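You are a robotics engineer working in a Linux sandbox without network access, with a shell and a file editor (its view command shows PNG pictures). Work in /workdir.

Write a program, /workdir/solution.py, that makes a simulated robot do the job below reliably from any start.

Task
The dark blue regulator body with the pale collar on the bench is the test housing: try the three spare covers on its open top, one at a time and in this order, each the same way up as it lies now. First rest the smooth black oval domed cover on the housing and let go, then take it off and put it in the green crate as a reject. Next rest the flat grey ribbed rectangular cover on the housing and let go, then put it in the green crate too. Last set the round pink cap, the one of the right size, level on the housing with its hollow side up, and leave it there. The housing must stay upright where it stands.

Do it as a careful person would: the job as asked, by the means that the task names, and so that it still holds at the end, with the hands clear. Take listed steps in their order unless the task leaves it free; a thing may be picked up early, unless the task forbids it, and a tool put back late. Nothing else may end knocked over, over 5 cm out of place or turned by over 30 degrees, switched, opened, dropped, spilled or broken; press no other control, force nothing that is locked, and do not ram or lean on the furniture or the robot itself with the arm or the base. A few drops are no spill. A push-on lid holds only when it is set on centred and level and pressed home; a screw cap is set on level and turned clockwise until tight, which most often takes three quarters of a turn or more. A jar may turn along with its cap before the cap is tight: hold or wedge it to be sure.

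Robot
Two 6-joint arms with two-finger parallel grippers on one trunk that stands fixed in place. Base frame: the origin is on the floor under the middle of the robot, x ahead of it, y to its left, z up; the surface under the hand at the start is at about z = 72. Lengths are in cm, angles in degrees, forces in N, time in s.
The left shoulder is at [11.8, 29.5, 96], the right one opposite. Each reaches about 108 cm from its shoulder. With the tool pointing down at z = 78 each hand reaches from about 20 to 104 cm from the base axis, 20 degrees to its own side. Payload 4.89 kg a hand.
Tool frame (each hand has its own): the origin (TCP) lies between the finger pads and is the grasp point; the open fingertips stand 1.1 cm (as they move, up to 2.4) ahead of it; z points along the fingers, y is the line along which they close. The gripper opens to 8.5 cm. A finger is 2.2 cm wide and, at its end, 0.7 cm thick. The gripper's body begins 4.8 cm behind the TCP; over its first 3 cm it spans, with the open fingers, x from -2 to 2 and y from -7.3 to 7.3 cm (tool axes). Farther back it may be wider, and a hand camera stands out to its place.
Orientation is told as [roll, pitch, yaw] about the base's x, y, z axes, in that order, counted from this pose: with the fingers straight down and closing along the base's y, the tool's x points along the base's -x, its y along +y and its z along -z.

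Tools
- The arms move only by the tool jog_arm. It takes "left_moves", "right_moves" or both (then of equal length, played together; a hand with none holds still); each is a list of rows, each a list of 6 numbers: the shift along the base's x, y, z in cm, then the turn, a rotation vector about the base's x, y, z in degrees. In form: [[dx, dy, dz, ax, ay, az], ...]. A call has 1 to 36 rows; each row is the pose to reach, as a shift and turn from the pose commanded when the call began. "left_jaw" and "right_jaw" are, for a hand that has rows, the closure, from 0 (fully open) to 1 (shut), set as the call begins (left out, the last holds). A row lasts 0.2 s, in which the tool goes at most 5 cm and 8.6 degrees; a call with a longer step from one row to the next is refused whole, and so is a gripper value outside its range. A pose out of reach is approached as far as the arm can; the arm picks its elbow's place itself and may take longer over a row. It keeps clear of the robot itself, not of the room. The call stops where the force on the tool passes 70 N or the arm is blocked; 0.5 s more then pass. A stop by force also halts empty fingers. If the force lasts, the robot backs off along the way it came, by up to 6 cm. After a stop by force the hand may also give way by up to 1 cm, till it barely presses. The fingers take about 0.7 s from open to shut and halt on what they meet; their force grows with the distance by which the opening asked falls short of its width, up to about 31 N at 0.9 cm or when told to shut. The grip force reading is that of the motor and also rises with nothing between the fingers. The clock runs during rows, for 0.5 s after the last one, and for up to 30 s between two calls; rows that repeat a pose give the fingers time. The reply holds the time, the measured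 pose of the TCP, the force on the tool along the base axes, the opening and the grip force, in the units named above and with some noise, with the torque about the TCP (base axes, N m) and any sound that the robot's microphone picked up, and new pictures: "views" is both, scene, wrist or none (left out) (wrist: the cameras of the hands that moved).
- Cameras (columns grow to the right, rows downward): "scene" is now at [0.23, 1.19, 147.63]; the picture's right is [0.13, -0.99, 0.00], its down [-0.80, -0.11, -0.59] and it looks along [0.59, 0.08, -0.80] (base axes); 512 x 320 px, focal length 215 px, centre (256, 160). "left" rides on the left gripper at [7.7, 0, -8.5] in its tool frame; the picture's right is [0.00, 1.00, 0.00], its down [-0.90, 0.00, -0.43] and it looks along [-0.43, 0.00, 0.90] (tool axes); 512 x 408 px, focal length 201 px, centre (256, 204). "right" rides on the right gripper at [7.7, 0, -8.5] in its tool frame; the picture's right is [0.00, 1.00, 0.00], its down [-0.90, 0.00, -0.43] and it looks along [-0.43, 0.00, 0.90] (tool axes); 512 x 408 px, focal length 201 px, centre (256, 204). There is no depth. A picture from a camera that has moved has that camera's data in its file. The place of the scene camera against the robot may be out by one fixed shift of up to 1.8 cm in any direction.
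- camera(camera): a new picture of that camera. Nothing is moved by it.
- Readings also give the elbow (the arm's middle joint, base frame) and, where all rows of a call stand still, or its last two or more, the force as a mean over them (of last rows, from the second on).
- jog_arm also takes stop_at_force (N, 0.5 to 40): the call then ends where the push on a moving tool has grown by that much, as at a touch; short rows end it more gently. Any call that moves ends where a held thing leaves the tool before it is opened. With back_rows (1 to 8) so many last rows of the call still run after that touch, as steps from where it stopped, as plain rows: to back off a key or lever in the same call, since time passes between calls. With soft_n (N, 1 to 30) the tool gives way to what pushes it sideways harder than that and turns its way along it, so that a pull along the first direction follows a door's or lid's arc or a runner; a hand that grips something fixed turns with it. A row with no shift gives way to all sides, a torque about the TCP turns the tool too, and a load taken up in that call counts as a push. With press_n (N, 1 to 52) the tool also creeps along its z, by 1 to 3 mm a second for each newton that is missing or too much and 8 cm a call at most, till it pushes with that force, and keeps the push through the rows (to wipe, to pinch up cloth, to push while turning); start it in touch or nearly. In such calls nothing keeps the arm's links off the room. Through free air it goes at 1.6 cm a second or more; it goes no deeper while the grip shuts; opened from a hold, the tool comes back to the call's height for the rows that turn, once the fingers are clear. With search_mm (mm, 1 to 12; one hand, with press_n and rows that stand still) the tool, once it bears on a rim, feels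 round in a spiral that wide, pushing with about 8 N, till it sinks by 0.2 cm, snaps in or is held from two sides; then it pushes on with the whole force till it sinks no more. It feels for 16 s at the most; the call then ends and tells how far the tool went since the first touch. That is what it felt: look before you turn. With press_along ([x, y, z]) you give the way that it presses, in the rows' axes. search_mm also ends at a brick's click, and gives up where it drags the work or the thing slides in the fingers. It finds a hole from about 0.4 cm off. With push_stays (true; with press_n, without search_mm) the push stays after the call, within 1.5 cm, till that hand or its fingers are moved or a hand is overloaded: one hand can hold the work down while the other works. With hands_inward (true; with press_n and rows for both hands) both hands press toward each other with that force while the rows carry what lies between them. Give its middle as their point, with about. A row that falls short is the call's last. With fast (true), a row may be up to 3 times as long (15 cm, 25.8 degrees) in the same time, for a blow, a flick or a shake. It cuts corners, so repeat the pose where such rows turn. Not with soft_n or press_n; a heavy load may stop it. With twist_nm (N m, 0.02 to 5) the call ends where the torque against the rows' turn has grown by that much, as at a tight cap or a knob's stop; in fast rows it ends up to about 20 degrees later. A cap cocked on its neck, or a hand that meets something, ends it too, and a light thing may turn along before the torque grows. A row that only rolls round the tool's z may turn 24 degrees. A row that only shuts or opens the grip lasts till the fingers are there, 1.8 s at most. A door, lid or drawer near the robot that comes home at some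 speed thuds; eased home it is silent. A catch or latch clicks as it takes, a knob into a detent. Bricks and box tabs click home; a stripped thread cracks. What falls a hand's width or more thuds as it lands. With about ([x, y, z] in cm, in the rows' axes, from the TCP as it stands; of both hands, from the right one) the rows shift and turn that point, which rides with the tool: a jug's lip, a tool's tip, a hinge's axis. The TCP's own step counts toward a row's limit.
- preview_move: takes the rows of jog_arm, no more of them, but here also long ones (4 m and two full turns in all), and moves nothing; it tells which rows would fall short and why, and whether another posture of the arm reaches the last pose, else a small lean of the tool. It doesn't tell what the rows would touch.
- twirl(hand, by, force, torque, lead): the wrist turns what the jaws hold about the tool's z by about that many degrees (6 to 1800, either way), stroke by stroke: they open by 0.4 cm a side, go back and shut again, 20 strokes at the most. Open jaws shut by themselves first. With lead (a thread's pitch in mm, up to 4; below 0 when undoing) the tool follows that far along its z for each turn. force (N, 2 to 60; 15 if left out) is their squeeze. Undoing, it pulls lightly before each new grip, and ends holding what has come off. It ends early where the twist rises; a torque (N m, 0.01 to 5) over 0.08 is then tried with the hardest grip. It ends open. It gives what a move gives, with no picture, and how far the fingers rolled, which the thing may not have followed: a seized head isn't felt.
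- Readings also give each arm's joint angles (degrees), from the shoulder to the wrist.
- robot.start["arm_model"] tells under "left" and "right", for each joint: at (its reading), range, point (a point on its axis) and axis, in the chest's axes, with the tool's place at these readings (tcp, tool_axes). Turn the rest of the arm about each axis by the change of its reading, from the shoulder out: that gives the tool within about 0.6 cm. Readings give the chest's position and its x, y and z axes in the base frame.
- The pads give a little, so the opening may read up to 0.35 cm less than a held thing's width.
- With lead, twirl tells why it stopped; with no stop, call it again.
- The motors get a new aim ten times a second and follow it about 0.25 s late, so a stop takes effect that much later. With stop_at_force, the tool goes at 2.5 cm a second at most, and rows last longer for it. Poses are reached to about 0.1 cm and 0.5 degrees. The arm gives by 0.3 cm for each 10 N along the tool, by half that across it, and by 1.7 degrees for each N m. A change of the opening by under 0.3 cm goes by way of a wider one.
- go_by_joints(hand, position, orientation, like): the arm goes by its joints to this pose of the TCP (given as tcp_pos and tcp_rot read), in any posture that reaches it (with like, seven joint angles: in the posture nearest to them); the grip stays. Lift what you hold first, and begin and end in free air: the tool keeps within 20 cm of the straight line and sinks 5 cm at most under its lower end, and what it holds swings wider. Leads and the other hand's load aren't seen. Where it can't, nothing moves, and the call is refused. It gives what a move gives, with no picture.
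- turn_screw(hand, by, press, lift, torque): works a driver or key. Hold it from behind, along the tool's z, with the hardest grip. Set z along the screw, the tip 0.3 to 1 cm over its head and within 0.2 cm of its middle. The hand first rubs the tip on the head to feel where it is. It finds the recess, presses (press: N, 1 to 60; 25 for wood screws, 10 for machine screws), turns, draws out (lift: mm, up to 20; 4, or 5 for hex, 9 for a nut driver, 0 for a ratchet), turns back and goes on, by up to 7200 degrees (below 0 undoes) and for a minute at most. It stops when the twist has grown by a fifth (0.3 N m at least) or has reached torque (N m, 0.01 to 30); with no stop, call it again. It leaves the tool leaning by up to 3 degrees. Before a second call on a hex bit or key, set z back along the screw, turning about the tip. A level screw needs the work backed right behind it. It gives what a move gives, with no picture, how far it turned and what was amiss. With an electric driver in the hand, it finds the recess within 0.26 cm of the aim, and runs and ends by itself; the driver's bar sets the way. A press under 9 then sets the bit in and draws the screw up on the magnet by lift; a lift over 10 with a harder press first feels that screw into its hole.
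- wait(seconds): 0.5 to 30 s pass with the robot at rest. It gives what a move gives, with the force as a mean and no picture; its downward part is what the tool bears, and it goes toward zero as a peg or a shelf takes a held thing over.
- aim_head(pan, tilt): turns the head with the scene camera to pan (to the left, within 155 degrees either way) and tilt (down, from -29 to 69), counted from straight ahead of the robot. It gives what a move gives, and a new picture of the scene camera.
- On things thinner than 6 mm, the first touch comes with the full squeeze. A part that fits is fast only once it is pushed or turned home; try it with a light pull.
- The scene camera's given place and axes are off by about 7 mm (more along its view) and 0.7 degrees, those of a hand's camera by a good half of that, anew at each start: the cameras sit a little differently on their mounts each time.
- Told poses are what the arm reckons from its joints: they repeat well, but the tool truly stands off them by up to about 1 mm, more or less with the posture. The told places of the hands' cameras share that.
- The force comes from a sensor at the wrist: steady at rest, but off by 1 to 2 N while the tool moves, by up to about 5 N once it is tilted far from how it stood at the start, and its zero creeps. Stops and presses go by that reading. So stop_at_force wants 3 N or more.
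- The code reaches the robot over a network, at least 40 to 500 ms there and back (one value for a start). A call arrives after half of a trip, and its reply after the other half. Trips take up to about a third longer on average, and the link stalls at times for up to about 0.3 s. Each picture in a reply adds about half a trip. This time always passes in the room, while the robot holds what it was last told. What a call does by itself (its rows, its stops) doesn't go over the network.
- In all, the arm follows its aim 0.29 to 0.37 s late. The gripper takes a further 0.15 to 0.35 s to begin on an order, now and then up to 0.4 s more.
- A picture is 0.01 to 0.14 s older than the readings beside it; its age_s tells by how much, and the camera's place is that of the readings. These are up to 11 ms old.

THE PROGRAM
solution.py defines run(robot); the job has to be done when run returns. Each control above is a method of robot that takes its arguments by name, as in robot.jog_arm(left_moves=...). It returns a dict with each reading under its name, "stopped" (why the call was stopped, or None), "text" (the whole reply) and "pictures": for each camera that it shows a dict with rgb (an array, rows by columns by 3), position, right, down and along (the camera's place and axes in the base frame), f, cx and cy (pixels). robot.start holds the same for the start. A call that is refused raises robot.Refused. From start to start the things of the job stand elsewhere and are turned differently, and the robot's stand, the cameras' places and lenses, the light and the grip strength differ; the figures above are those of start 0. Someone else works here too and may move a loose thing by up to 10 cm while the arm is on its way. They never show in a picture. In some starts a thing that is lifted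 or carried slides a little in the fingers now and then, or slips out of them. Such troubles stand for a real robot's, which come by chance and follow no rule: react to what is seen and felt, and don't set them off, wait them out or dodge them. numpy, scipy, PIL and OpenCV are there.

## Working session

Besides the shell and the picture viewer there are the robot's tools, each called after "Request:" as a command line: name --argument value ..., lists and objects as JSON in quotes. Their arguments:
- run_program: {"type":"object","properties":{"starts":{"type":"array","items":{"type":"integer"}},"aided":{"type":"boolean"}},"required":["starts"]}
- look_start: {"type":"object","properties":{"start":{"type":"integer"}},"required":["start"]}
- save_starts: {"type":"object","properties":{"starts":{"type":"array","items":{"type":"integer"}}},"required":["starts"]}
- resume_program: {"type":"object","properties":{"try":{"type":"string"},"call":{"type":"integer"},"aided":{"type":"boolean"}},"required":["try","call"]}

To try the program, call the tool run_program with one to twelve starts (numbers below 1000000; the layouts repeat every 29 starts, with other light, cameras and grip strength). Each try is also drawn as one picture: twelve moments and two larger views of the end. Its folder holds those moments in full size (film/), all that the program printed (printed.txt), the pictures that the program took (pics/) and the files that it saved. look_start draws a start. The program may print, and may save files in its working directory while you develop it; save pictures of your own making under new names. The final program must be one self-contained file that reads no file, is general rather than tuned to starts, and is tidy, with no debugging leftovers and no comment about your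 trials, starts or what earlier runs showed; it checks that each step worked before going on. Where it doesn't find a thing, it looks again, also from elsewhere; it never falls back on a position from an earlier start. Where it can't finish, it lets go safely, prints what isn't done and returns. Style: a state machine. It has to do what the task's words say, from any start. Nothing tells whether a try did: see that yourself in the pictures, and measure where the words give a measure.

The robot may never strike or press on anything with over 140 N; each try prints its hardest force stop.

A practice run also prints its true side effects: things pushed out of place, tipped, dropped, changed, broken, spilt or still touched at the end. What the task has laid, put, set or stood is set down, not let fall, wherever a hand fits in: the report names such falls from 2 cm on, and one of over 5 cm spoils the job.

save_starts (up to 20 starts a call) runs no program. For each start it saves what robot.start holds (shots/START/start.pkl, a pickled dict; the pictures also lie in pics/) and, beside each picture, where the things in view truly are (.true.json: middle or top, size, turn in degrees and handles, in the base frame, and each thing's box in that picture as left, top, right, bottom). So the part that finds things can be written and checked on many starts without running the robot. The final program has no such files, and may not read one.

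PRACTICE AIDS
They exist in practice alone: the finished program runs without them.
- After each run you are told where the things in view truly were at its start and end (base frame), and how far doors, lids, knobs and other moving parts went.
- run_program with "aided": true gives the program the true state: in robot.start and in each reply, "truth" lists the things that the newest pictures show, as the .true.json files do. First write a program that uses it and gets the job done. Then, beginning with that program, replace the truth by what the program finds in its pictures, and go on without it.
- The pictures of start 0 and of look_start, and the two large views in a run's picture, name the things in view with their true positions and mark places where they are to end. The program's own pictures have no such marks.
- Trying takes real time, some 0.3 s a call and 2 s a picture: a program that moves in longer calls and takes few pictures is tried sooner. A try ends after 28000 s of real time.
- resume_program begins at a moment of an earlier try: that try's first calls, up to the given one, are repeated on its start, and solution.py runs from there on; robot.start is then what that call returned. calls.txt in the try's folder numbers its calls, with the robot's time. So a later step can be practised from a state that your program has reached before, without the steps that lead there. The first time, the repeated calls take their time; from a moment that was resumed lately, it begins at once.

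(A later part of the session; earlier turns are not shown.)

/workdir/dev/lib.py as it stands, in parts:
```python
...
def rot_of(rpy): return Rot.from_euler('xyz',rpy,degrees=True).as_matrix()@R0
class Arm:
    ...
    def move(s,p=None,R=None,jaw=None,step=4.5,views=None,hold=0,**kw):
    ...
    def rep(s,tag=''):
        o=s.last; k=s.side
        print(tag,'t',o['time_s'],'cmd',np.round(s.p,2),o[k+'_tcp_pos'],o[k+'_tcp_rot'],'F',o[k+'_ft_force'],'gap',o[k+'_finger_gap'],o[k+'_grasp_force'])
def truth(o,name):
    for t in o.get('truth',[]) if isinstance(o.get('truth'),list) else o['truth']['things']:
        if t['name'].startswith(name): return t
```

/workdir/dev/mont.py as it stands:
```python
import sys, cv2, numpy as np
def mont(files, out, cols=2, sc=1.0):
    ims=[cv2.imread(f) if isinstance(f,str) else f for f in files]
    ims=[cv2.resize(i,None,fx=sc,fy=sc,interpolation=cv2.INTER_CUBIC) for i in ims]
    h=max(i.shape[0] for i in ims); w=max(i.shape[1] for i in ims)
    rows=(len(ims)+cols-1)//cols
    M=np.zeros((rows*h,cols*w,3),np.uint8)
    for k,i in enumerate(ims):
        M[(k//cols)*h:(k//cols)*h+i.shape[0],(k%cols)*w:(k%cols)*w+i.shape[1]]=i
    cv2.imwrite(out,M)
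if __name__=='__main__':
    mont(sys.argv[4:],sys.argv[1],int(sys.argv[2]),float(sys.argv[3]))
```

```bash
cd /workdir; grep -v "regulator body\|plastic collar\|  None" runs/004_start2/printed.txt | sed "s/'size': [^]]*\], //; s/'name': //" | cut -c1-170 | head -90
```

```text
over t 6.0 cmd [46.1 11.7 95. ] [46.05, 11.73, 94.97] [0.2, 0.1, -0.1] F [0.3, -0.4, 0.2] gap 7.13 0.1
   truth {'domed plastic cover', 'centre': [46.1, 11.7, 73.4], 'yaw': -21.0, 'tilt': 0, 'foot_top_z': [72.0, 74.8]}
low t 8.8 cmd [46.1 11.7 74.4] [46.12, 11.7, 74.55] [0.0, -0.1, -20.9] F [-1.1, -0.1, 5.3] gap 7.25 3.3
   truth {'domed plastic cover', 'centre': [46.1, 11.7, 73.4], 'yaw': -21.0, 'tilt': 0, 'foot_top_z': [72.0, 74.8]}
stopped stopped in row 2 (left hand): the force on the tool changed by as much as was asked; the commanded pose now lies on the row's line, as far along as the tool got
touch t 10.8 cmd [46.07 11.72 74.55] [46.07, 11.72, 74.55] [0.0, -0.2, -21.0] F [0.8, -0.7, 0.9] gap 7.25 6.2
expected 73.59614899691584
grip t 13.8 cmd [46.1  11.7  74.09] [46.11, 11.72, 74.47] [0.0, 0.2, -21.0] F [-1.1, 1.1, 11.2] gap 7.27 33.9
   truth {'domed plastic cover', 'centre': [46.1, 11.7, 73.4], 'yaw': -21.0, 'tilt': 0, 'foot_top_z': [72.0, 74.8]}
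lift t 15.9 cmd [46.1  11.7  81.09] [46.12, 11.7, 81.04] [0.0, 0.3, -21.0] F [0.3, 0.0, -0.6] gap 7.27 33.8
   truth {'domed plastic cover', 'centre': [46.1, 11.7, 80.0], 'yaw': -21.0, 'tilt': 0, 'foot_top_z': [78.6, 81.4]}
above t 21.0 cmd [86.4  17.2  79.69] [86.4, 17.18, 79.67] [-0.1, 0.5, 0.1] F [0.3, -0.1, 0.0] gap 7.27 34.1
   truth {'domed plastic cover', 'centre': [86.4, 17.2, 78.6], 'yaw': 0.0, 'tilt': 0, 'foot_top_z': [77.2, 80.0]}
stopped stopped in row 6 (left hand): the force on the tool changed by as much as was asked; the commanded pose now lies on the row's line, as far along as the tool got
touch t 23.8 cmd [86.42 17.18 79.38] [86.42, 17.18, 79.38] [-0.1, 0.4, 0.1] F [0.2, 0.3, 0.7] gap 7.27 33.8
   truth {'domed plastic cover', 'centre': [86.4, 17.2, 78.3], 'yaw': 0.0, 'tilt': 0, 'foot_top_z': [76.9, 79.7]}
open t 27.7 cmd [86.4  17.2  79.48] [86.42, 17.18, 79.46] [0.2, -0.2, 0.1] F [0.5, -0.2, 0.5] gap 7.2 2.8
   truth {'domed plastic cover', 'centre': [86.4, 17.2, 78.3], 'yaw': 0.0, 'tilt': 0, 'foot_top_z': [76.9, 79.7]}
   truth {'domed plastic cover', 'centre': [86.4, 17.2, 78.3], 'yaw': 0.0, 'tilt': 0, 'foot_top_z': [76.9, 79.7]}
   truth {'domed plastic cover', 'centre': [86.4, 17.2, 78.3], 'yaw': 0.0, 'tilt': 0, 'foot_top_z': [76.9, 79.7]}
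regrip t 38.5 cmd [86.4  17.2  78.61] [86.45, 17.21, 79.2] [0.1, -0.5, 0.1] F [0.0, -0.5, 12.0] gap 7.37 34.2
   truth {'domed plastic cover', 'centre': [86.4, 17.3, 78.3], 'yaw': 0.0, 'tilt': 0, 'foot_top_z': [76.8, 79.7]}
in crate t 47.3 cmd [ 43.5  -30.1   76.21] [43.51, -30.08, 76.19] [0.0, -0.3, 0.1] F [0.3, -0.4, -0.2] gap 7.37 33.5
   truth {'domed plastic cover', 'centre': [43.5, -30.1, 75.3], 'yaw': 0.0, 'tilt': 0, 'foot_top_z': [73.8, 76.7]}
stopped stopped in row 10 (left hand): the force on the tool changed by as much as was asked; the commanded pose now lies on the row's line, as far along as the tool got
touch t 50.9 cmd [ 43.49 -30.08  75.56] [43.49, -30.08, 75.56] [0.1, -0.3, 0.1] F [0.4, 0.2, 0.8] gap 7.37 34.4
stopped stopped in row 3 (left hand): the held thing left the tool; the commanded pose is now the measured one
   truth {'domed plastic cover', 'centre': [43.5, -30.0, 74.6], 'yaw': 0.0, 'tilt': 0, 'foot_top_z': [73.2, 76.0]}
over t 60.0 cmd [62.5 15.6 95. ] [62.45, 15.63, 94.85] [-0.1, 0.1, -0.1] F [-0.2, -0.3, 0.4] gap 6.41 0.0
   truth {'ribbed plastic cover', 'centre': [63.4, 17.7, 72.6], 'yaw': -30.0, 'tilt': 0, 'foot_top_z': [72.4, 72.9]}
low t 62.9 cmd [63.4 17.7 75. ] [63.35, 17.76, 74.81] [-0.2, 0.1, -29.8] F [0.7, -0.1, 0.0] gap 6.41 0.1
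   truth {'ribbed plastic cover', 'centre': [63.4, 17.7, 72.6], 'yaw': -30.0, 'tilt': 0, 'foot_top_z': [72.4, 72.9]}
stopped stopped in row 10 (left hand): the force on the tool changed by as much as was asked; the commanded pose now lies on the row's line, as far along as the tool got
touch t 66.7 cmd [63.37 17.77 74.17] [63.37, 17.77, 74.17] [-0.1, 0.0, -29.7] F [0.3, -0.5, 0.5] gap 6.41 0.7
expected 74.20034067489614
grip t 70.6 cmd [63.4  17.7  74.62] [63.34, 17.67, 74.62] [-0.2, 0.0, -30.2] F [0.6, -0.3, 0.6] gap 4.8 36.0
   truth {'ribbed plastic cover', 'centre': [63.4, 17.7, 72.7], 'yaw': -30.0, 'tilt': 0, 'foot_top_z': [72.4, 72.9]}
lift t 72.9 cmd [63.4  17.7  81.62] [63.37, 17.65, 81.62] [-0.2, 0.0, -30.2] F [0.4, 0.1, -0.2] gap 4.8 35.8
   truth {'ribbed plastic cover', 'centre': [63.4, 17.6, 79.7], 'yaw': -30.0, 'tilt': 0, 'foot_top_z': [79.4, 79.9]}
above t 77.2 cmd [86.4  17.2  79.82] [86.36, 17.17, 79.82] [0.0, 0.2, -0.2] F [0.1, -0.7, 0.0] gap 4.8 35.8
   truth {'ribbed plastic cover', 'centre': [86.4, 17.2, 77.9], 'yaw': 0.0, 'tilt': 0, 'foot_top_z': [77.6, 78.2]}
stopped stopped in row 10 (left hand): the force on the tool changed by as much as was asked; the commanded pose now lies on the row's line, as far along as the tool got
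touch t 80.6 cmd [86.35 17.16 79.08] [86.35, 17.16, 79.08] [0.0, 0.2, -0.2] F [0.8, 0.3, 1.0] gap 4.8 35.6
   truth {'ribbed plastic cover', 'centre': [86.4, 17.2, 77.2], 'yaw': 0.0, 'tilt': 0, 'foot_top_z': [76.9, 77.4]}
open t 84.5 cmd [86.4  17.2  79.18] [86.44, 17.23, 79.17] [-0.2, -0.3, -0.2] F [0.6, 0.3, 0.3] gap 6.41 0.0
   truth {'ribbed plastic cover', 'centre': [86.5, 17.2, 77.1], 'yaw': 0.0, 'tilt': 0, 'foot_top_z': [76.9, 77.4]}
   truth {'ribbed plastic cover', 'centre': [86.5, 17.2, 77.1], 'yaw': 0.0, 'tilt': 0, 'foot_top_z': [76.9, 77.4]}
   truth {'ribbed plastic cover', 'centre': [86.5, 17.2, 77.1], 'yaw': 0.0, 'tilt': 0, 'foot_top_z': [76.9, 77.4]}
regrip t 96.4 cmd [86.5  17.2  78.74] [86.51, 17.24, 78.76] [-0.1, -0.2, 0.0] F [0.5, 0.0, 0.4] gap 4.8 35.6
   truth {'ribbed plastic cover', 'centre': [86.5, 17.3, 77.2], 'yaw': 0.0, 'tilt': 1, 'foot_top_z': [76.9, 77.4]}
in crate t 104.8 cmd [ 43.5  -18.1   76.34] [43.54, -18.14, 77.43] [0.6, -1.0, 0.1] F [-4.0, 3.3, 26.2] gap 4.8 35.9
   truth {'ribbed plastic cover', 'centre': [43.6, -18.1, 75.9], 'yaw': 0.0, 'tilt': 11, 'foot_top_z': [75.0, 76.8]}
stopped stopped in row 4 (left hand): the force on the tool changed by as much as was asked; the commanded pose now lies on the row's line, as far along as the tool got
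touch t 107.1 cmd [ 43.56 -18.14  77.46] [43.56, -18.14, 77.46] [0.5, -0.7, 0.2] F [-0.5, -0.1, 4.4] gap 4.8 35.7
   truth {'ribbed plastic cover', 'centre': [40.8, -18.5, 74.5], 'yaw': 8.0, 'tilt': 20, 'foot_top_z': [73.2, 75.9]}
over t 116.1 cmd [47.  22.3 95. ] [46.94, 22.35, 94.96] [-0.7, 0.6, -0.3] F [0.6, -0.4, 0.1] gap 5.4 0.0
   truth {'bottle cap', 'centre': [47.0, 22.3, 72.8], 'yaw': -143.0, 'tilt': 0, 'foot_top_z': [72.0, 73.6]}
low t 118.9 cmd [47.   22.3  74.83] [46.95, 22.39, 74.76] [-0.4, 0.8, -0.3] F [0.8, 0.0, 0.3] gap 5.4 0.1
   truth {'bottle cap', 'centre': [47.0, 22.3, 72.8], 'yaw': -143.0, 'tilt': 0, 'foot_top_z': [72.0, 73.6]}
stopped stopped in row 11 (left hand): the force on the tool changed by as much as was asked; the commanded pose now lies on the row's line, as far along as the tool got
touch t 122.7 cmd [46.96 22.38 74.04] [46.96, 22.38, 74.04] [-0.4, 0.6, -0.3] F [0.8, -0.3, 1.0] gap 5.4 0.3
expected 74.03291665038935
grip t 126.5 cmd [47.   22.3  74.37] [47.01, 22.23, 74.38] [-0.1, 0.0, -0.1] F [0.4, -0.5, 0.9] gap 3.77 35.9
   truth {'bottle cap', 'centre': [47.0, 22.3, 72.8], 'yaw': -143.0, 'tilt': 0, 'foot_top_z': [72.0, 73.6]}
lift t 128.9 cmd [47.   22.3  81.37] [46.98, 22.24, 81.34] [-0.1, 0.0, -0.1] F [0.9, -0.6, 0.0] gap 3.77 35.7
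   truth {'bottle cap', 'centre': [47.0, 22.3, 79.8], 'yaw': -143.0, 'tilt': 0, 'foot_top_z': [79.0, 80.6]}
above t 133.9 cmd [86.4  17.2  79.97] [86.41, 17.19, 79.95] [-0.1, 0.0, -0.1] F [0.8, -0.3, 0.3] gap 3.77 35.5
   truth {'bottle cap', 'centre': [86.4, 17.2, 78.4], 'yaw': -143.0, 'tilt': 0, 'foot_top_z': [77.6, 79.2]}
stopped stopped in row 9 (left hand): the force on the tool changed by as much as was asked; the commanded pose now lies on the row's line, as far along as the tool got
touch t 137.6 cmd [86.4  17.17 79.26] [86.4, 17.17, 79.26] [-0.1, 0.0, -0.1] F [0.3, -0.4, 0.4] gap 3.77 35.7
   truth {'bottle cap', 'centre': [86.4, 17.2, 77.7], 'yaw': -143.0, 'tilt': 0, 'foot_top_z': [76.9, 78.5]}
open t 141.5 cmd [86.4  17.2  79.36] [86.4, 17.22, 79.32] [-0.1, 0.0, -0.1] F [0.5, -0.4, 0.4] gap 5.35 0.1
   truth {'bottle cap', 'centre': [86.4, 17.3, 77.7], 'yaw': -143.0, 'tilt': 0, 'foot_top_z': [76.9, 78.5]}
   truth {'bottle cap', 'centre': [86.4, 17.3, 77.7], 'yaw': -143.0, 'tilt': 0, 'foot_top_z': [76.9, 78.5]}
   truth {'bottle cap', 'centre': [86.4, 17.3, 77.7], 'yaw': -143.0, 'tilt': 0, 'foot_top_z': [76.9, 78.5]}
```

View /workdir/runs/004_start2/film.png

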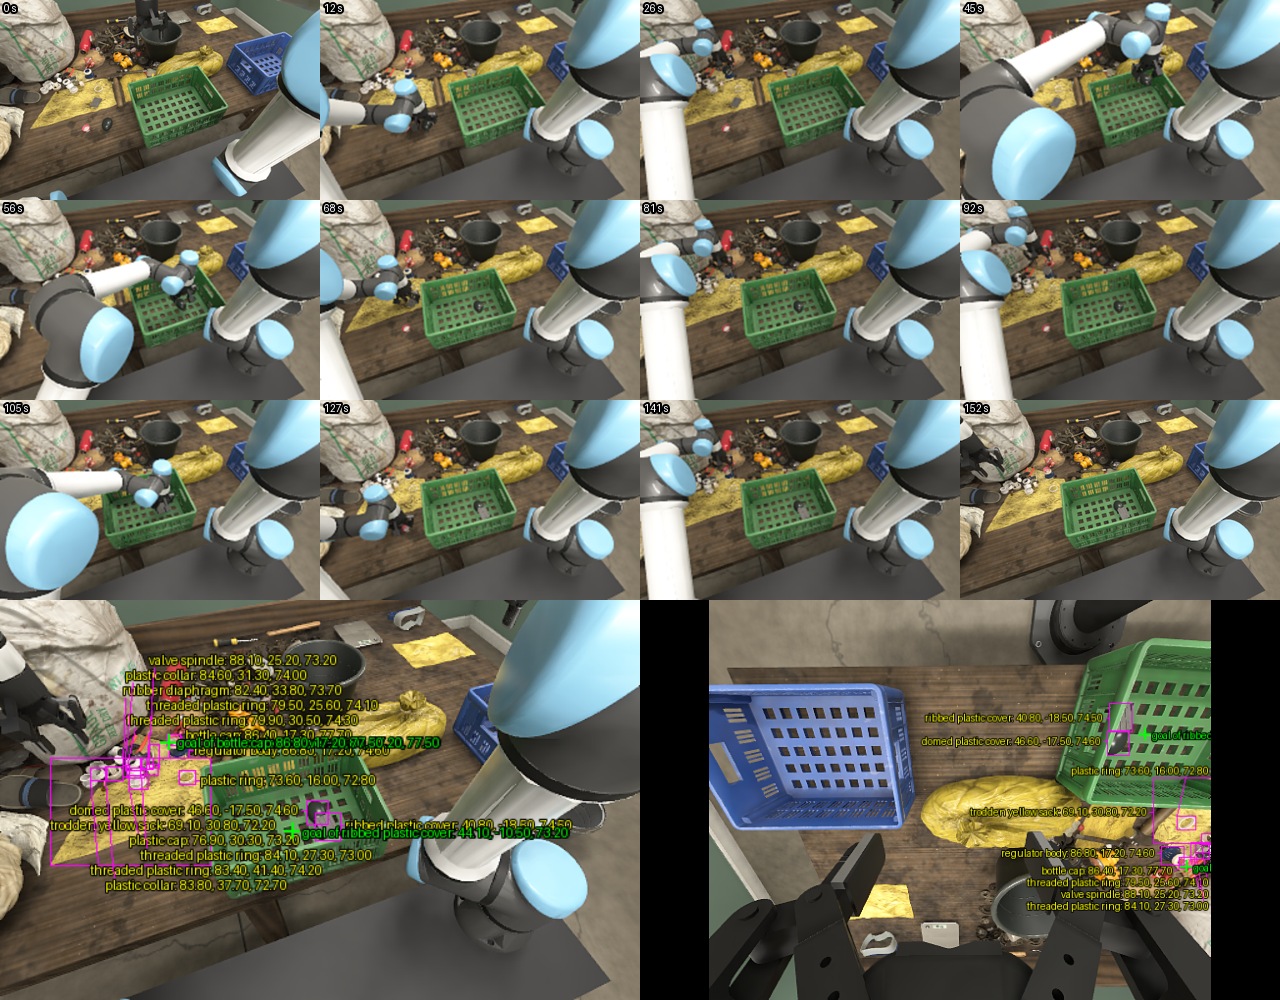

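```bash
cd /workdir; ls runs/004_start2/pics/*left.png | xargs -n1 basename | tr '\n' ' '; f=($(ls runs/004_start2/pics/*left.png)); python3 dev/mont.py dev/a.png 4 0.9 ${f[3]} ${f[5]} ${f[8]} ${f[9]} ${f[16]} ${f[17]} ${f[20]} ${f[21]} ${f[28]} ${f[29]} ${f[32]} ${f[33]}
```

```text
000_left.png 004_left.png 006_left.png 011_left.png 013_left.png 017_left.png 019_left.png 023_left.png 025_left.png 028_left.png 033_left.png 038_left.png 044_left.png 047_left.png 050_left.png 055_left.png 057_left.png 061_left.png 064_left.png 067_left.png 070_left.png 072_left.png 077_left.png 083_left.png 089_left.png 091_left.png 094_left.png 099_left.png 101_left.png 105_left.png 107_left.png 111_left.png 113_left.png 115_left.png 
```

View /workdir/dev/a.png

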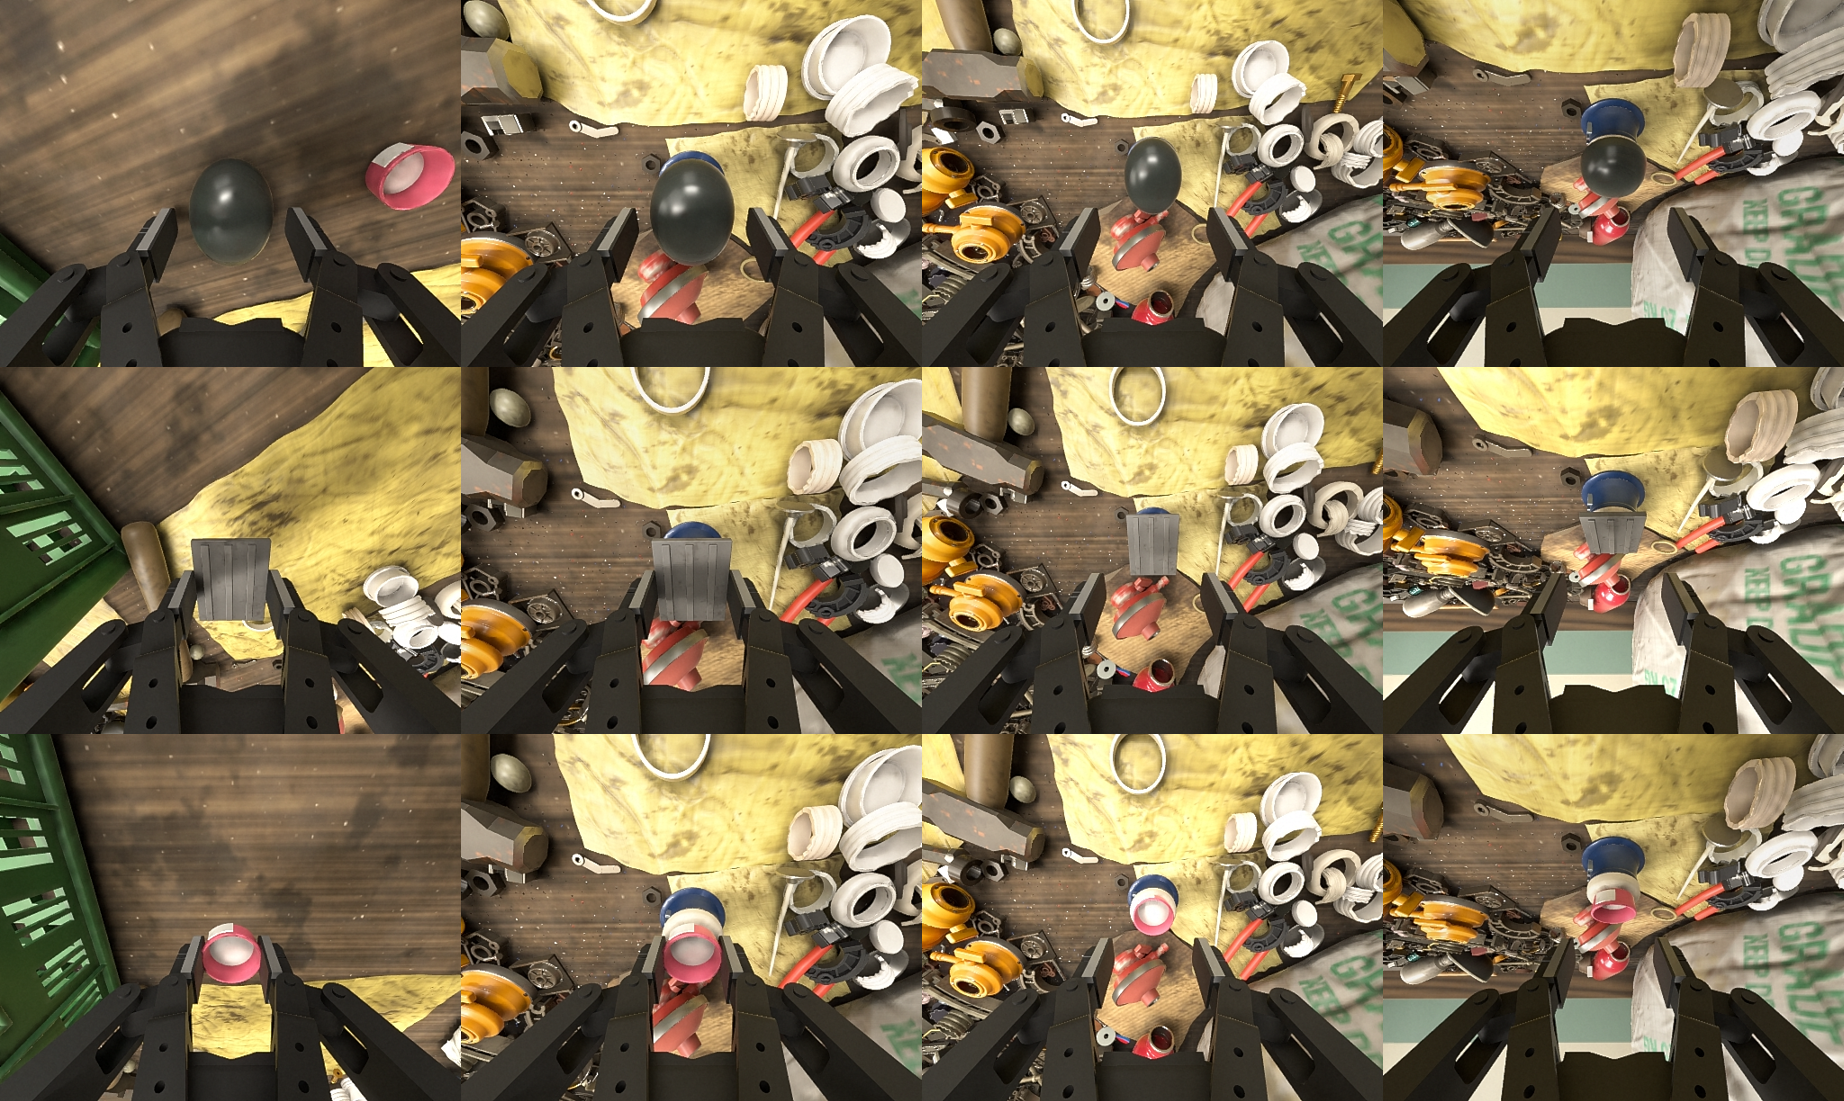

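```bash
cd /workdir; cat dev/lib.py > solution.py; cat >> solution.py <<'E'
def tip(gap): return 1.1+np.sqrt(5.75**2-(3.7-(8.5-gap)/2)**2)-4.4
def jaw(gap): return float(np.clip(1-gap/8.5,0,1))
class Lost(Exception): pass
def run(robot):
    L=Arm(robot,'left'); Rr=Arm(robot,'right'); shots=[]
    try: job(robot,L,Rr,shots)
    finally: pickle.dump(shots,open('shots.pkl','wb'))
    print('.'*3000)
def job(robot,L,Rr,shots):
    Rr.move([45,-62,120]); known={}
    NAMES=['domed','ribbed','bottle','regulator body','green crate']
    def note(o):
        for n in NAMES:
            t=truth(o,n)
            if t: known[n]=t
    note(robot.start)
    def see(tag,name=None):
        o=robot.camera(camera='left'); note(o)
        shots.append(dict(tag=tag,name=name,pic=o['pictures']['left'],truth=dict(known),tcp=L.last['left_tcp_pos'],rot=L.last['left_tcp_rot'],gap=L.last['left_finger_gap']))
        if name:
            t=known[name]; L.rep(tag); print('     ',name,t['centre'],t['yaw'],t['tilt'],'rel',np.round(L.R.T@(np.array(t['centre'])-L.last['left_tcp_pos']),2),'H',known['regulator body']['centre'],'C',known.get('green crate',{}).get('centre')); return t
    def go(p,R=None,**k):
        o=L.move(p,R,**k)
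        if o['stopped']:
            if 'left the tool' in o['stopped']: L.rep('LOST'); print(o['text'][-200:]); raise Lost()
            raise RuntimeError('blocked')
    def touch(dz,step=0.1):
        o=L.move(L.p-[0,0,dz],step=step,stop_at_force=3); L.rep('touch'); return o
    for p,rpy in [((55,20,100),(0,0,0)),((70,15,100),(0,0,0)),((64,20,98),(0,25,0)),((60,12,99),(0,20,-80)),((60,22,99),(0,-10,-40)),((58,18,99),(0,-10,40)),((60,26,99),(0,20,80))]:
        go(p,rot_of(rpy),hold=2); see('cal')
    go([45,45,105],rot_of([0,0,0]))
    o=robot.aim_head(pan=0,tilt=50); note(o); shots.append(dict(tag='scene',name=None,pic=o['pictures']['scene'],truth=dict(known)))
    def pick(name,w,op,onh):
        c=np.array(known[name]['centre']); R=rot_of([0,0,0])
        if not onh and np.hypot(*(L.p-c)[:2])>15:
            go([L.p[0],L.p[1],max(L.p[2],96)]); go([c[0]+5,c[1],96],R,jaw=jaw(op),hold=1); c=np.array(see('high',name)['centre'])
        for i in range(4):
            t=known[name]; c=np.array(t['centre']); z0=t['foot_top_z'][0]
            yaw=(t['yaw']+120)%180-120 if name!='bottle' else 0
            if c[1]-known['green crate']['centre'][1]<31 and c[0]<known['green crate']['centre'][0]+20 and name!='ribbed': yaw=-90
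            R=rot_of([0,0,yaw]); go(np.r_[c[:2],z0+8]-5*R[:,0],R,jaw=jaw(op),hold=2); t=see('close',name)
            if np.linalg.norm(t['centre']-c)>0.3: print('MOVED'); continue
            go([c[0],c[1],t['foot_top_z'][1]+tip(op)+0.8],hold=2); t=see('hover',name)
            if np.linalg.norm(t['centre']-c)>0.3: print('MOVED'); go(L.p+[0,0,4]); continue
            break
        o=L.move([c[0],c[1],z0+tip(op)+0.5],step=0.4,stop_at_force=4)
        if not onh: touch(1.2); print('expected',z0+tip(op))
        go([c[0],c[1],z0+tip(w)+(-0.2 if onh else 0.08)],R); go(None,jaw=1.0); see('grip',name)
        go([c[0],c[1],max(z0+tip(w)+3,77.5)],step=2,hold=1); see('lift',name)
    for k,(name,w,op) in enumerate([('domed',7.8,8.5),('ribbed',4.8,6.6),('bottle',3.8,5.8)]):
        stage=0
        for att in range(6):
          try:
            if stage==0:
                pick(name,w,op,False)
                H=np.array(known['regulator body']['centre']); R=rot_of([0,0,0])
                go([L.p[0],L.p[1],82]); go([H[0]+5.5,H[1],82],R,step=3,hold=2); t=see('housing',name)
                H=np.array(known['regulator body']['centre']); off=np.array(t['centre'])-L.p; fz=t['foot_top_z'][0]-L.p[2]
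                go([H[0]-off[0],H[1]-off[1],77.7-fz],hold=2); see('above',name); p=L.p.copy()
                touch(2); go([p[0],p[1],L.p[2]+0.05],R); go(None,jaw=jaw(op)); go(L.p+[0,0,6]); stage=1
                if name=='bottle':
                    go(L.p+[5,0,0],hold=2); see('final',name); go(L.p+[-10,0,0],hold=2); see('final',name); break
            pick(name,w,op,known[name]['foot_top_z'][0]>76)
            C=np.array(known['green crate']['centre'])
            go([L.p[0],L.p[1],96]); go([C[0]+3,C[1]+(6 if k else -6),96],rot_of([0,0,0]),hold=2); see('crate',name)
            C=np.array(known['green crate']['centre']); go([C[0]+3,C[1]+(6 if k else -6),96])
            go([L.p[0],L.p[1],73.2+tip(w)+1.5]); touch(2.5); go(L.p+[0,0,0.1]); go(None,jaw=jaw(op)); go([L.p[0],L.p[1],96],hold=2); see('crated',name)
            break
          except Lost:
            go(L.p+[0,0,3],jaw=0.0,hold=4); t=see('lost',name)
            if abs(t['centre'][1]-known['green crate']['centre'][1])<19 and abs(t['centre'][0]-known['green crate']['centre'][0])<14: go([L.p[0],L.p[1],96]); break
    go([60,30,105])
E
cp solution.py dev/aided1.py
```

```text
(no output)
```

Request:
run_program --starts '[0,1,3,4,5,6]' --aided true

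```text
start 0: the program ran to its end; ended at 181 s after 135 calls; force stops 0; side effects: none; picture: runs/005_start0/film.png
truly, at the start (base frame, cm): domed plastic cover middle [45.0, 19.1, 73.4], turned -154.0 degrees; regulator body middle [86.4, 22.2, 74.6], turned -100.0 degrees; crate plastic top [40.5, -19.1, 73.2], turned -90.0 degrees; ribbed plastic cover middle [61.8, 18.3, 72.6], turned -60.0 degrees; bottle cap middle [45.2, 33.7, 72.8], turned 138.0 degrees; green crate middle [40.5, -19.1, 80.5], turned -90.0 degrees; open cream sack middle [50.7, 77.5, 81.6], turned -90.0 degrees
truly, at the end (base frame, cm): domed plastic cover middle [43.5, -25.1, 74.6], turned -180.0 degrees; regulator body middle [86.4, 22.2, 74.6], turned -100.0 degrees; crate plastic top [40.5, -19.1, 73.2], turned -90.0 degrees; ribbed plastic cover middle [43.5, -13.2, 73.4], turned 0.0 degrees; bottle cap middle [86.5, 22.1, 77.7], turned 138.0 degrees; trodden yellow sack middle [68.9, 32.7, 72.2], turned -90.0 degrees; plastic cap middle [77.0, 32.6, 73.2], turned 146.0 degrees; threaded plastic ring middle [79.0, 27.0, 74.1], turned -1.0 degrees; plastic ring middle [72.4, 17.8, 72.8], turned -96.0 degrees; threaded plastic ring middle [79.6, 34.2, 74.3], turned 3.0 degrees; brass nipple middle [79.0, 41.9, 72.9], turned 6.0 degrees; rubber diaphragm middle [81.8, 38.7, 73.6], turned -81.0 degrees; valve spindle middle [87.7, 30.2, 73.2], turned -89.0 degrees; plastic collar middle [84.2, 36.3, 74.0], turned -96.0 degrees; plastic collar middle [86.4, 22.2, 76.2], turned -100.0 degrees; threaded plastic ring middle [83.8, 32.3, 73.0], turned -92.0 degrees
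truly, parts that move: pliers handle turns from 0 (shut) to 28 (open) degrees: 0 at the start, 0 to 0 on the way, 0 at the end; red regulator knob turns from 0 (shut) to 90 (open) degrees: -0 at the start, -0 to -0 on the way, -0 at the end
..............................................................................................................................................................................................................................................................................................................................................................................................................................................................................................................................................................................................................................................................................................................................................................................................................................................................................................................................................................................................................................................................................................................................................................................................................................................................................................................................................................................................................................................................................................................................................................................................................................................................................................................................................................................................................................................................................................................................................................................................................................................................................................................................................................................................................................................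.....................................................................................................................................................................................................................................................................................................................................................

start 1: the program ran to its end; ended at 236 s after 165 calls; force stops 0; side effects: none; picture: runs/005_start1/film.png
truly, at the start (base frame, cm): domed plastic cover middle [40.7, 14.6, 73.4], turned 143.0 degrees; regulator body middle [81.4, 17.2, 74.6], turned -100.0 degrees; crate plastic top [35.5, -24.1, 73.2], turned -90.0 degrees; ribbed plastic cover middle [58.8, 15.7, 72.6], turned -12.0 degrees; bottle cap middle [42.3, 37.0, 72.8], turned -6.0 degrees; yellow sack end middle [66.7, -9.9, 72.2], turned -90.0 degrees; broken plastic housing middle [64.9, -22.0, 73.4], turned 156.0 degrees; green crate middle [35.5, -24.1, 80.5], turned -90.0 degrees; plastic chip middle [70.2, -18.7, 72.9], turned -87.0 degrees; club hammer middle [61.7, 2.0, 73.9], turned -93.0 degrees; cold chisel middle [73.8, -11.6, 73.1], turned -99.0 degrees; pipe bush middle [76.3, -3.4, 73.6], turned -77.0 degrees; cap nut middle [69.6, 3.7, 72.7], turned -79.0 degrees; grey sack end middle [70.3, -29.1, 72.2], turned -90.0 degrees
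truly, at the end (base frame, cm): domed plastic cover middle [38.8, -30.1, 74.6], turned -180.0 degrees; regulator body middle [78.9, 16.7, 74.6], turned -103.0 degrees; crate plastic top [35.7, -24.1, 73.2], turned -90.0 degrees; ribbed plastic cover middle [38.8, -18.1, 73.4], turned 0.0 degrees; bottle cap middle [78.9, 16.6, 77.7], turned -5.0 degrees; trodden yellow sack middle [63.9, 27.7, 72.2], turned -90.0 degrees; threaded plastic ring middle [74.6, 29.2, 74.3], turned 2.0 degrees; plastic cap middle [72.0, 27.5, 73.2], turned 146.0 degrees; threaded plastic ring middle [74.0, 22.0, 74.1], turned -1.0 degrees; brass nipple middle [74.0, 36.9, 72.9], turned 6.0 degrees; rubber diaphragm middle [76.8, 33.7, 73.6], turned -81.0 degrees; plastic collar middle [79.2, 31.2, 74.0], turned -96.0 degrees; valve spindle middle [82.7, 25.2, 73.2], turned -89.0 degrees; plastic collar middle [78.9, 16.7, 76.2], turned -103.0 degrees; plastic ring middle [67.4, 12.8, 72.8], turned -96.0 degrees; threaded plastic ring middle [78.8, 27.3, 73.0], turned -92.0 degrees
truly, parts that move: pliers handle turns from 0 (shut) to 28 (open) degrees: 0 at the start, 0 to 0 on the way, 0 at the end; red regulator knob turns from 0 (shut) to 90 (open) degrees: -0 at the start, -0 to -0 on the way, -0 at the end; orange regulator knob turns from 0 (shut) to 90 (open) degrees: 0 at the start, 0 to 0 on the way, 0 at the end
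................................................................................................................................................................................................................................................................................................................................................................................................................................................................................................................................................................................................................................................................................................................................................................................................................................................................................................................................................................................................................................................................................................................................................................................................................................................................................................................................................................................................................................................................................................................................................................................................................................................................................................................................................................................................................................................................................................................................................................................................................................................................................................................................................................................................................................................................................................................................................................................................................................................................................................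...................................................................................................

start 3: the program ran to its end; ended at 219 s after 135 calls; force stops 0; side effects: none; picture: runs/005_start3/film.png
truly, at the start (base frame, cm): domed plastic cover middle [39.5, 6.4, 73.4], turned 19.0 degrees; regulator body middle [81.4, 17.2, 74.6], turned -100.0 degrees; crate plastic top [35.5, -24.1, 73.2], turned -90.0 degrees; ribbed plastic cover middle [53.8, 15.3, 72.6], turned 93.0 degrees; bottle cap middle [41.3, 34.1, 72.8], turned -14.0 degrees; green crate middle [35.5, -24.1, 80.5], turned -90.0 degrees; broken plastic housing middle [64.9, -22.0, 73.4], turned 156.0 degrees; yellow sack end middle [66.7, -9.9, 72.2], turned -90.0 degrees; plastic chip middle [70.2, -18.8, 72.9], turned -87.0 degrees; cold chisel middle [73.8, -11.6, 73.1], turned -99.0 degrees; grey sack end middle [70.3, -29.2, 72.2], turned -90.0 degrees; club hammer middle [61.7, 2.0, 73.9], turned -93.0 degrees; broken pipe clamp middle [76.0, -21.4, 72.6], turned -76.0 degrees; rubber gasket middle [75.3, -27.2, 73.4], turned -91.0 degrees; pipe bush middle [76.3, -3.4, 73.6], turned -77.0 degrees
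truly, at the end (base frame, cm): domed plastic cover middle [38.7, -30.2, 74.6], turned -180.0 degrees; regulator body middle [81.4, 17.2, 74.6], turned -99.0 degrees; crate plastic top [35.7, -24.2, 73.2], turned -90.0 degrees; ribbed plastic cover middle [38.7, -18.2, 73.4], turned -180.0 degrees; bottle cap middle [81.4, 17.2, 77.7], turned -14.0 degrees; trodden yellow sack middle [63.9, 27.7, 72.2], turned -90.0 degrees; threaded plastic ring middle [74.6, 29.2, 74.3], turned 2.0 degrees; plastic cap middle [72.0, 27.5, 73.2], turned 146.0 degrees; threaded plastic ring middle [74.0, 22.0, 74.1], turned -1.0 degrees; brass nipple middle [74.0, 36.9, 72.9], turned 6.0 degrees; rubber diaphragm middle [76.8, 33.7, 73.6], turned -81.0 degrees; plastic collar middle [79.2, 31.2, 74.0], turned -96.0 degrees; valve spindle middle [82.7, 25.2, 73.2], turned -89.0 degrees; plastic ring middle [67.4, 12.8, 72.8], turned -96.0 degrees; threaded plastic ring middle [78.8, 27.3, 73.0], turned -92.0 degrees; threaded plastic ring middle [78.4, 41.4, 74.2], turned -149.0 degrees
truly, parts that move: pliers handle turns from 0 (shut) to 28 (open) degrees: 0 at the start, 0 to 0 on the way, 0 at the end; red regulator knob turns from 0 (shut) to 90 (open) degrees: -0 at the start, -0 to -0 on the way, -0 at the end; orange regulator knob turns from 0 (shut) to 90 (open) degrees: 0 at the start, 0 to 0 on the way, 0 at the end
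................................................................................................................................................................................................................................................................................................................................................................................................................................................................................................................................................................................................................................................................................................................................................................................................................................................................................................................................................................................................................................................................................................................................................................................................................................................................................................................................................................................................................................................................................................................................................................................................................................................................................................................................................................................................................................................................................................................................................................................................................................................................................................................................................................................................................................................................................................................................................................................................................................................................................................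...................................................................................................

start 4: the program ran to its end; ended at 232 s after 150 calls; force stops 0; side effects: none; picture: runs/005_start4/film.png
truly, at the start (base frame, cm): domed plastic cover middle [44.7, 11.4, 73.4], turned -98.0 degrees; regulator body middle [81.4, 12.2, 74.6], turned -100.0 degrees; crate plastic top [35.5, -29.1, 73.2], turned -90.0 degrees; ribbed plastic cover middle [59.6, 7.6, 72.6], turned -77.0 degrees; bottle cap middle [44.1, 34.8, 72.8], turned 34.0 degrees; black sandal middle [75.4, 52.6, 75.6], turned 68.0 degrees; open cream sack middle [45.7, 67.5, 81.6], turned -90.0 degrees; threaded plastic ring middle [78.3, 36.4, 74.2], turned -149.0 degrees; plastic nipple middle [77.4, 39.6, 73.4], turned 145.0 degrees; brass nipple middle [74.0, 31.9, 72.9], turned 6.0 degrees; yellow sack end middle [66.7, -14.9, 72.2], turned -90.0 degrees; broken plastic collar middle [80.8, 35.0, 74.1], turned 86.0 degrees; green crate middle [35.5, -29.1, 80.5], turned -90.0 degrees; trodden white sack middle [61.5, 68.6, 73.7], turned -90.0 degrees; broken plastic housing middle [64.9, -27.0, 73.4], turned 156.0 degrees
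truly, at the end (base frame, cm): domed plastic cover middle [38.8, -35.1, 74.6], turned 0.0 degrees; regulator body middle [81.4, 12.2, 74.6], turned -100.0 degrees; crate plastic top [35.8, -29.2, 73.2], turned -90.0 degrees; ribbed plastic cover middle [38.9, -23.3, 73.4], turned 0.0 degrees; bottle cap middle [81.4, 12.2, 77.7], turned 33.0 degrees; threaded plastic ring middle [74.6, 24.2, 74.3], turned 2.0 degrees; trodden yellow sack middle [63.9, 22.7, 72.2], turned -90.0 degrees; plastic cap middle [72.0, 22.5, 73.2], turned 146.0 degrees; brass nipple middle [74.0, 31.9, 72.9], turned 6.0 degrees; rubber diaphragm middle [76.8, 28.7, 73.6], turned -81.0 degrees; threaded plastic ring middle [74.0, 17.0, 74.1], turned -1.0 degrees; threaded plastic ring middle [78.3, 36.4, 74.2], turned -149.0 degrees; plastic collar middle [79.2, 26.3, 74.0], turned -96.0 degrees; plastic collar middle [78.5, 32.6, 72.7], turned -90.0 degrees; broken plastic collar middle [80.8, 35.0, 74.1], turned 86.0 degrees; broken plastic collar middle [79.9, 32.4, 73.0], turned 13.0 degrees
truly, parts that move: pliers handle turns from 0 (shut) to 28 (open) degrees: 0 at the start, 0 to 0 on the way, 0 at the end; red regulator knob turns from 0 (shut) to 90 (open) degrees: -0 at the start, -0 to -0 on the way, -0 at the end
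................................................................................................................................................................................................................................................................................................................................................................................................................................................................................................................................................................................................................................................................................................................................................................................................................................................................................................................................................................................................................................................................................................................................................................................................................................................................................................................................................................................................................................................................................................................................................................................................................................................................................................................................................................................................................................................................................................................................................................................................................................................................................................................................................................................................................................................................................................................................................................................................................................................................................................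...................................................................................................

start 5: the program crashed; ended at 36 s after 20 calls; force stops 0; side effects: none; picture: runs/005_start5/film.png
truly, at the start (base frame, cm): domed plastic cover middle [42.9, 17.2, 73.4], turned -21.0 degrees; regulator body middle [81.4, 17.2, 74.6], turned -100.0 degrees; crate plastic top [34.7, -27.6, 73.2], turned -90.0 degrees; ribbed plastic cover middle [55.1, 15.3, 72.6], turned -137.0 degrees; bottle cap middle [47.5, 32.4, 72.8], turned -71.0 degrees
truly, at the end (base frame, cm): domed plastic cover middle [42.9, 17.2, 73.4], turned -21.0 degrees; regulator body middle [81.4, 17.2, 74.6], turned -100.0 degrees; crate plastic top [35.6, -28.4, 73.2], turned -88.0 degrees; ribbed plastic cover middle [55.1, 15.3, 72.6], turned -137.0 degrees; bottle cap middle [47.5, 32.4, 72.8], turned -71.0 degrees; trodden yellow sack middle [63.9, 27.7, 72.2], turned -90.0 degrees; plastic ring middle [67.4, 12.8, 72.8], turned -96.0 degrees; threaded plastic ring middle [74.0, 22.0, 74.1], turned -1.0 degrees; cap nut middle [69.6, 3.7, 72.7], turned -79.0 degrees; plastic cap middle [72.0, 27.5, 73.2], turned 146.0 degrees; club hammer middle [61.7, 2.0, 73.9], turned -93.0 degrees; threaded plastic ring middle [74.6, 29.2, 74.3], turned 3.0 degrees; small pawl middle [76.5, 9.2, 72.2], turned 57.0 degrees; plastic collar middle [81.4, 17.2, 76.2], turned -100.0 degrees; valve spindle middle [82.7, 25.2, 73.2], turned -89.0 degrees; hex nut middle [79.6, 13.5, 72.3], turned -62.0 degrees
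high t 35.8 cmd [47.9 17.2 96. ] [47.87, 17.19, 95.98] [0.0, 0.0, 0.0] F [0.0, 0.1, 0.0] gap 8.53 0.1
      domed [42.9, 17.2, 73.4] -21.0 0 rel [4.970e+00 1.000e-02 2.258e+01] H [81.4, 17.2, 74.6] C None
Traceback (most recent call last):
  File "solution.py", line 35, in run
    try: job(robot,L,Rr,shots)
         ~~~^^^^^^^^^^^^^^^^^^
  File "solution.py", line 84, in job
    pick(name,w,op,False)
    ~~~~^^^^^^^^^^^^^^^^^
  File "solution.py", line 69, in pick
    if c[1]-known['green crate']['centre'][1]<31 and c[0]<known['green crate']['centre'][0]+20 and name!='ribbed': yaw=-90
            ~~~~~^^^^^^^^^^^^^^^
KeyError: 'green crate'

start 6: the program ran to its end; ended at 176 s after 135 calls; force stops 0; side effects: none; picture: runs/005_start6/film.png
truly, at the start (base frame, cm): domed plastic cover middle [40.7, 17.4, 73.4], turned 127.0 degrees; regulator body middle [81.4, 17.2, 74.6], turned -100.0 degrees; crate plastic top [35.5, -24.1, 73.2], turned -90.0 degrees; ribbed plastic cover middle [56.0, 13.0, 72.6], turned -90.0 degrees; bottle cap middle [41.5, 29.1, 72.8], turned 161.0 degrees; green crate middle [35.5, -24.1, 80.5], turned -90.0 degrees; broken plastic housing middle [64.9, -22.0, 73.4], turned 156.0 degrees; yellow sack end middle [66.7, -9.9, 72.2], turned -90.0 degrees; plastic chip middle [70.2, -18.7, 72.9], turned -86.0 degrees; cold chisel middle [73.8, -11.6, 73.1], turned -99.0 degrees; club hammer middle [61.7, 2.0, 73.9], turned -93.0 degrees; pipe bush middle [76.3, -3.4, 73.6], turned -77.0 degrees; grey sack end middle [70.3, -29.1, 72.2], turned -90.0 degrees; cap nut middle [69.6, 3.7, 72.7], turned -79.0 degrees
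truly, at the end (base frame, cm): domed plastic cover middle [38.7, -30.1, 74.6], turned -180.0 degrees; regulator body middle [81.4, 17.2, 74.6], turned -100.0 degrees; crate plastic top [35.7, -24.1, 73.2], turned -90.0 degrees; ribbed plastic cover middle [38.7, -18.1, 73.4], turned 0.0 degrees; bottle cap middle [81.3, 17.3, 77.7], turned 160.0 degrees; trodden yellow sack middle [63.9, 27.7, 72.2], turned -90.0 degrees; threaded plastic ring middle [74.6, 29.2, 74.3], turned 3.0 degrees; plastic cap middle [72.0, 27.6, 73.2], turned 146.0 degrees; threaded plastic ring middle [74.0, 22.0, 74.1], turned -1.0 degrees; brass nipple middle [74.0, 36.9, 72.9], turned 6.0 degrees; rubber diaphragm middle [76.8, 33.7, 73.6], turned -81.0 degrees; plastic collar middle [79.2, 31.3, 74.0], turned -96.0 degrees; valve spindle middle [82.7, 25.2, 73.2], turned -89.0 degrees; plastic ring middle [67.4, 12.8, 72.8], turned -96.0 degrees; threaded plastic ring middle [78.8, 27.3, 73.0], turned -92.0 degrees; threaded plastic ring middle [78.3, 41.4, 74.2], turned -149.0 degrees
truly, parts that move: pliers handle turns from 0 (shut) to 28 (open) degrees: 0 at the start, 0 to 0 on the way, 0 at the end; red regulator knob turns from 0 (shut) to 90 (open) degrees: -0 at the start, -0 to -0 on the way, -0 at the end
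................................................................................................................................................................................................................................................................................................................................................................................................................................................................................................................................................................................................................................................................................................................................................................................................................................................................................................................................................................................................................................................................................................................................................................................................................................................................................................................................................................................................................................................................................................................................................................................................................................................................................................................................................................................................................................................................................................................................................................................................................................................................................................................................................................................................................................................................................................................................................................................................................................................................................................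...................................................................................................
```

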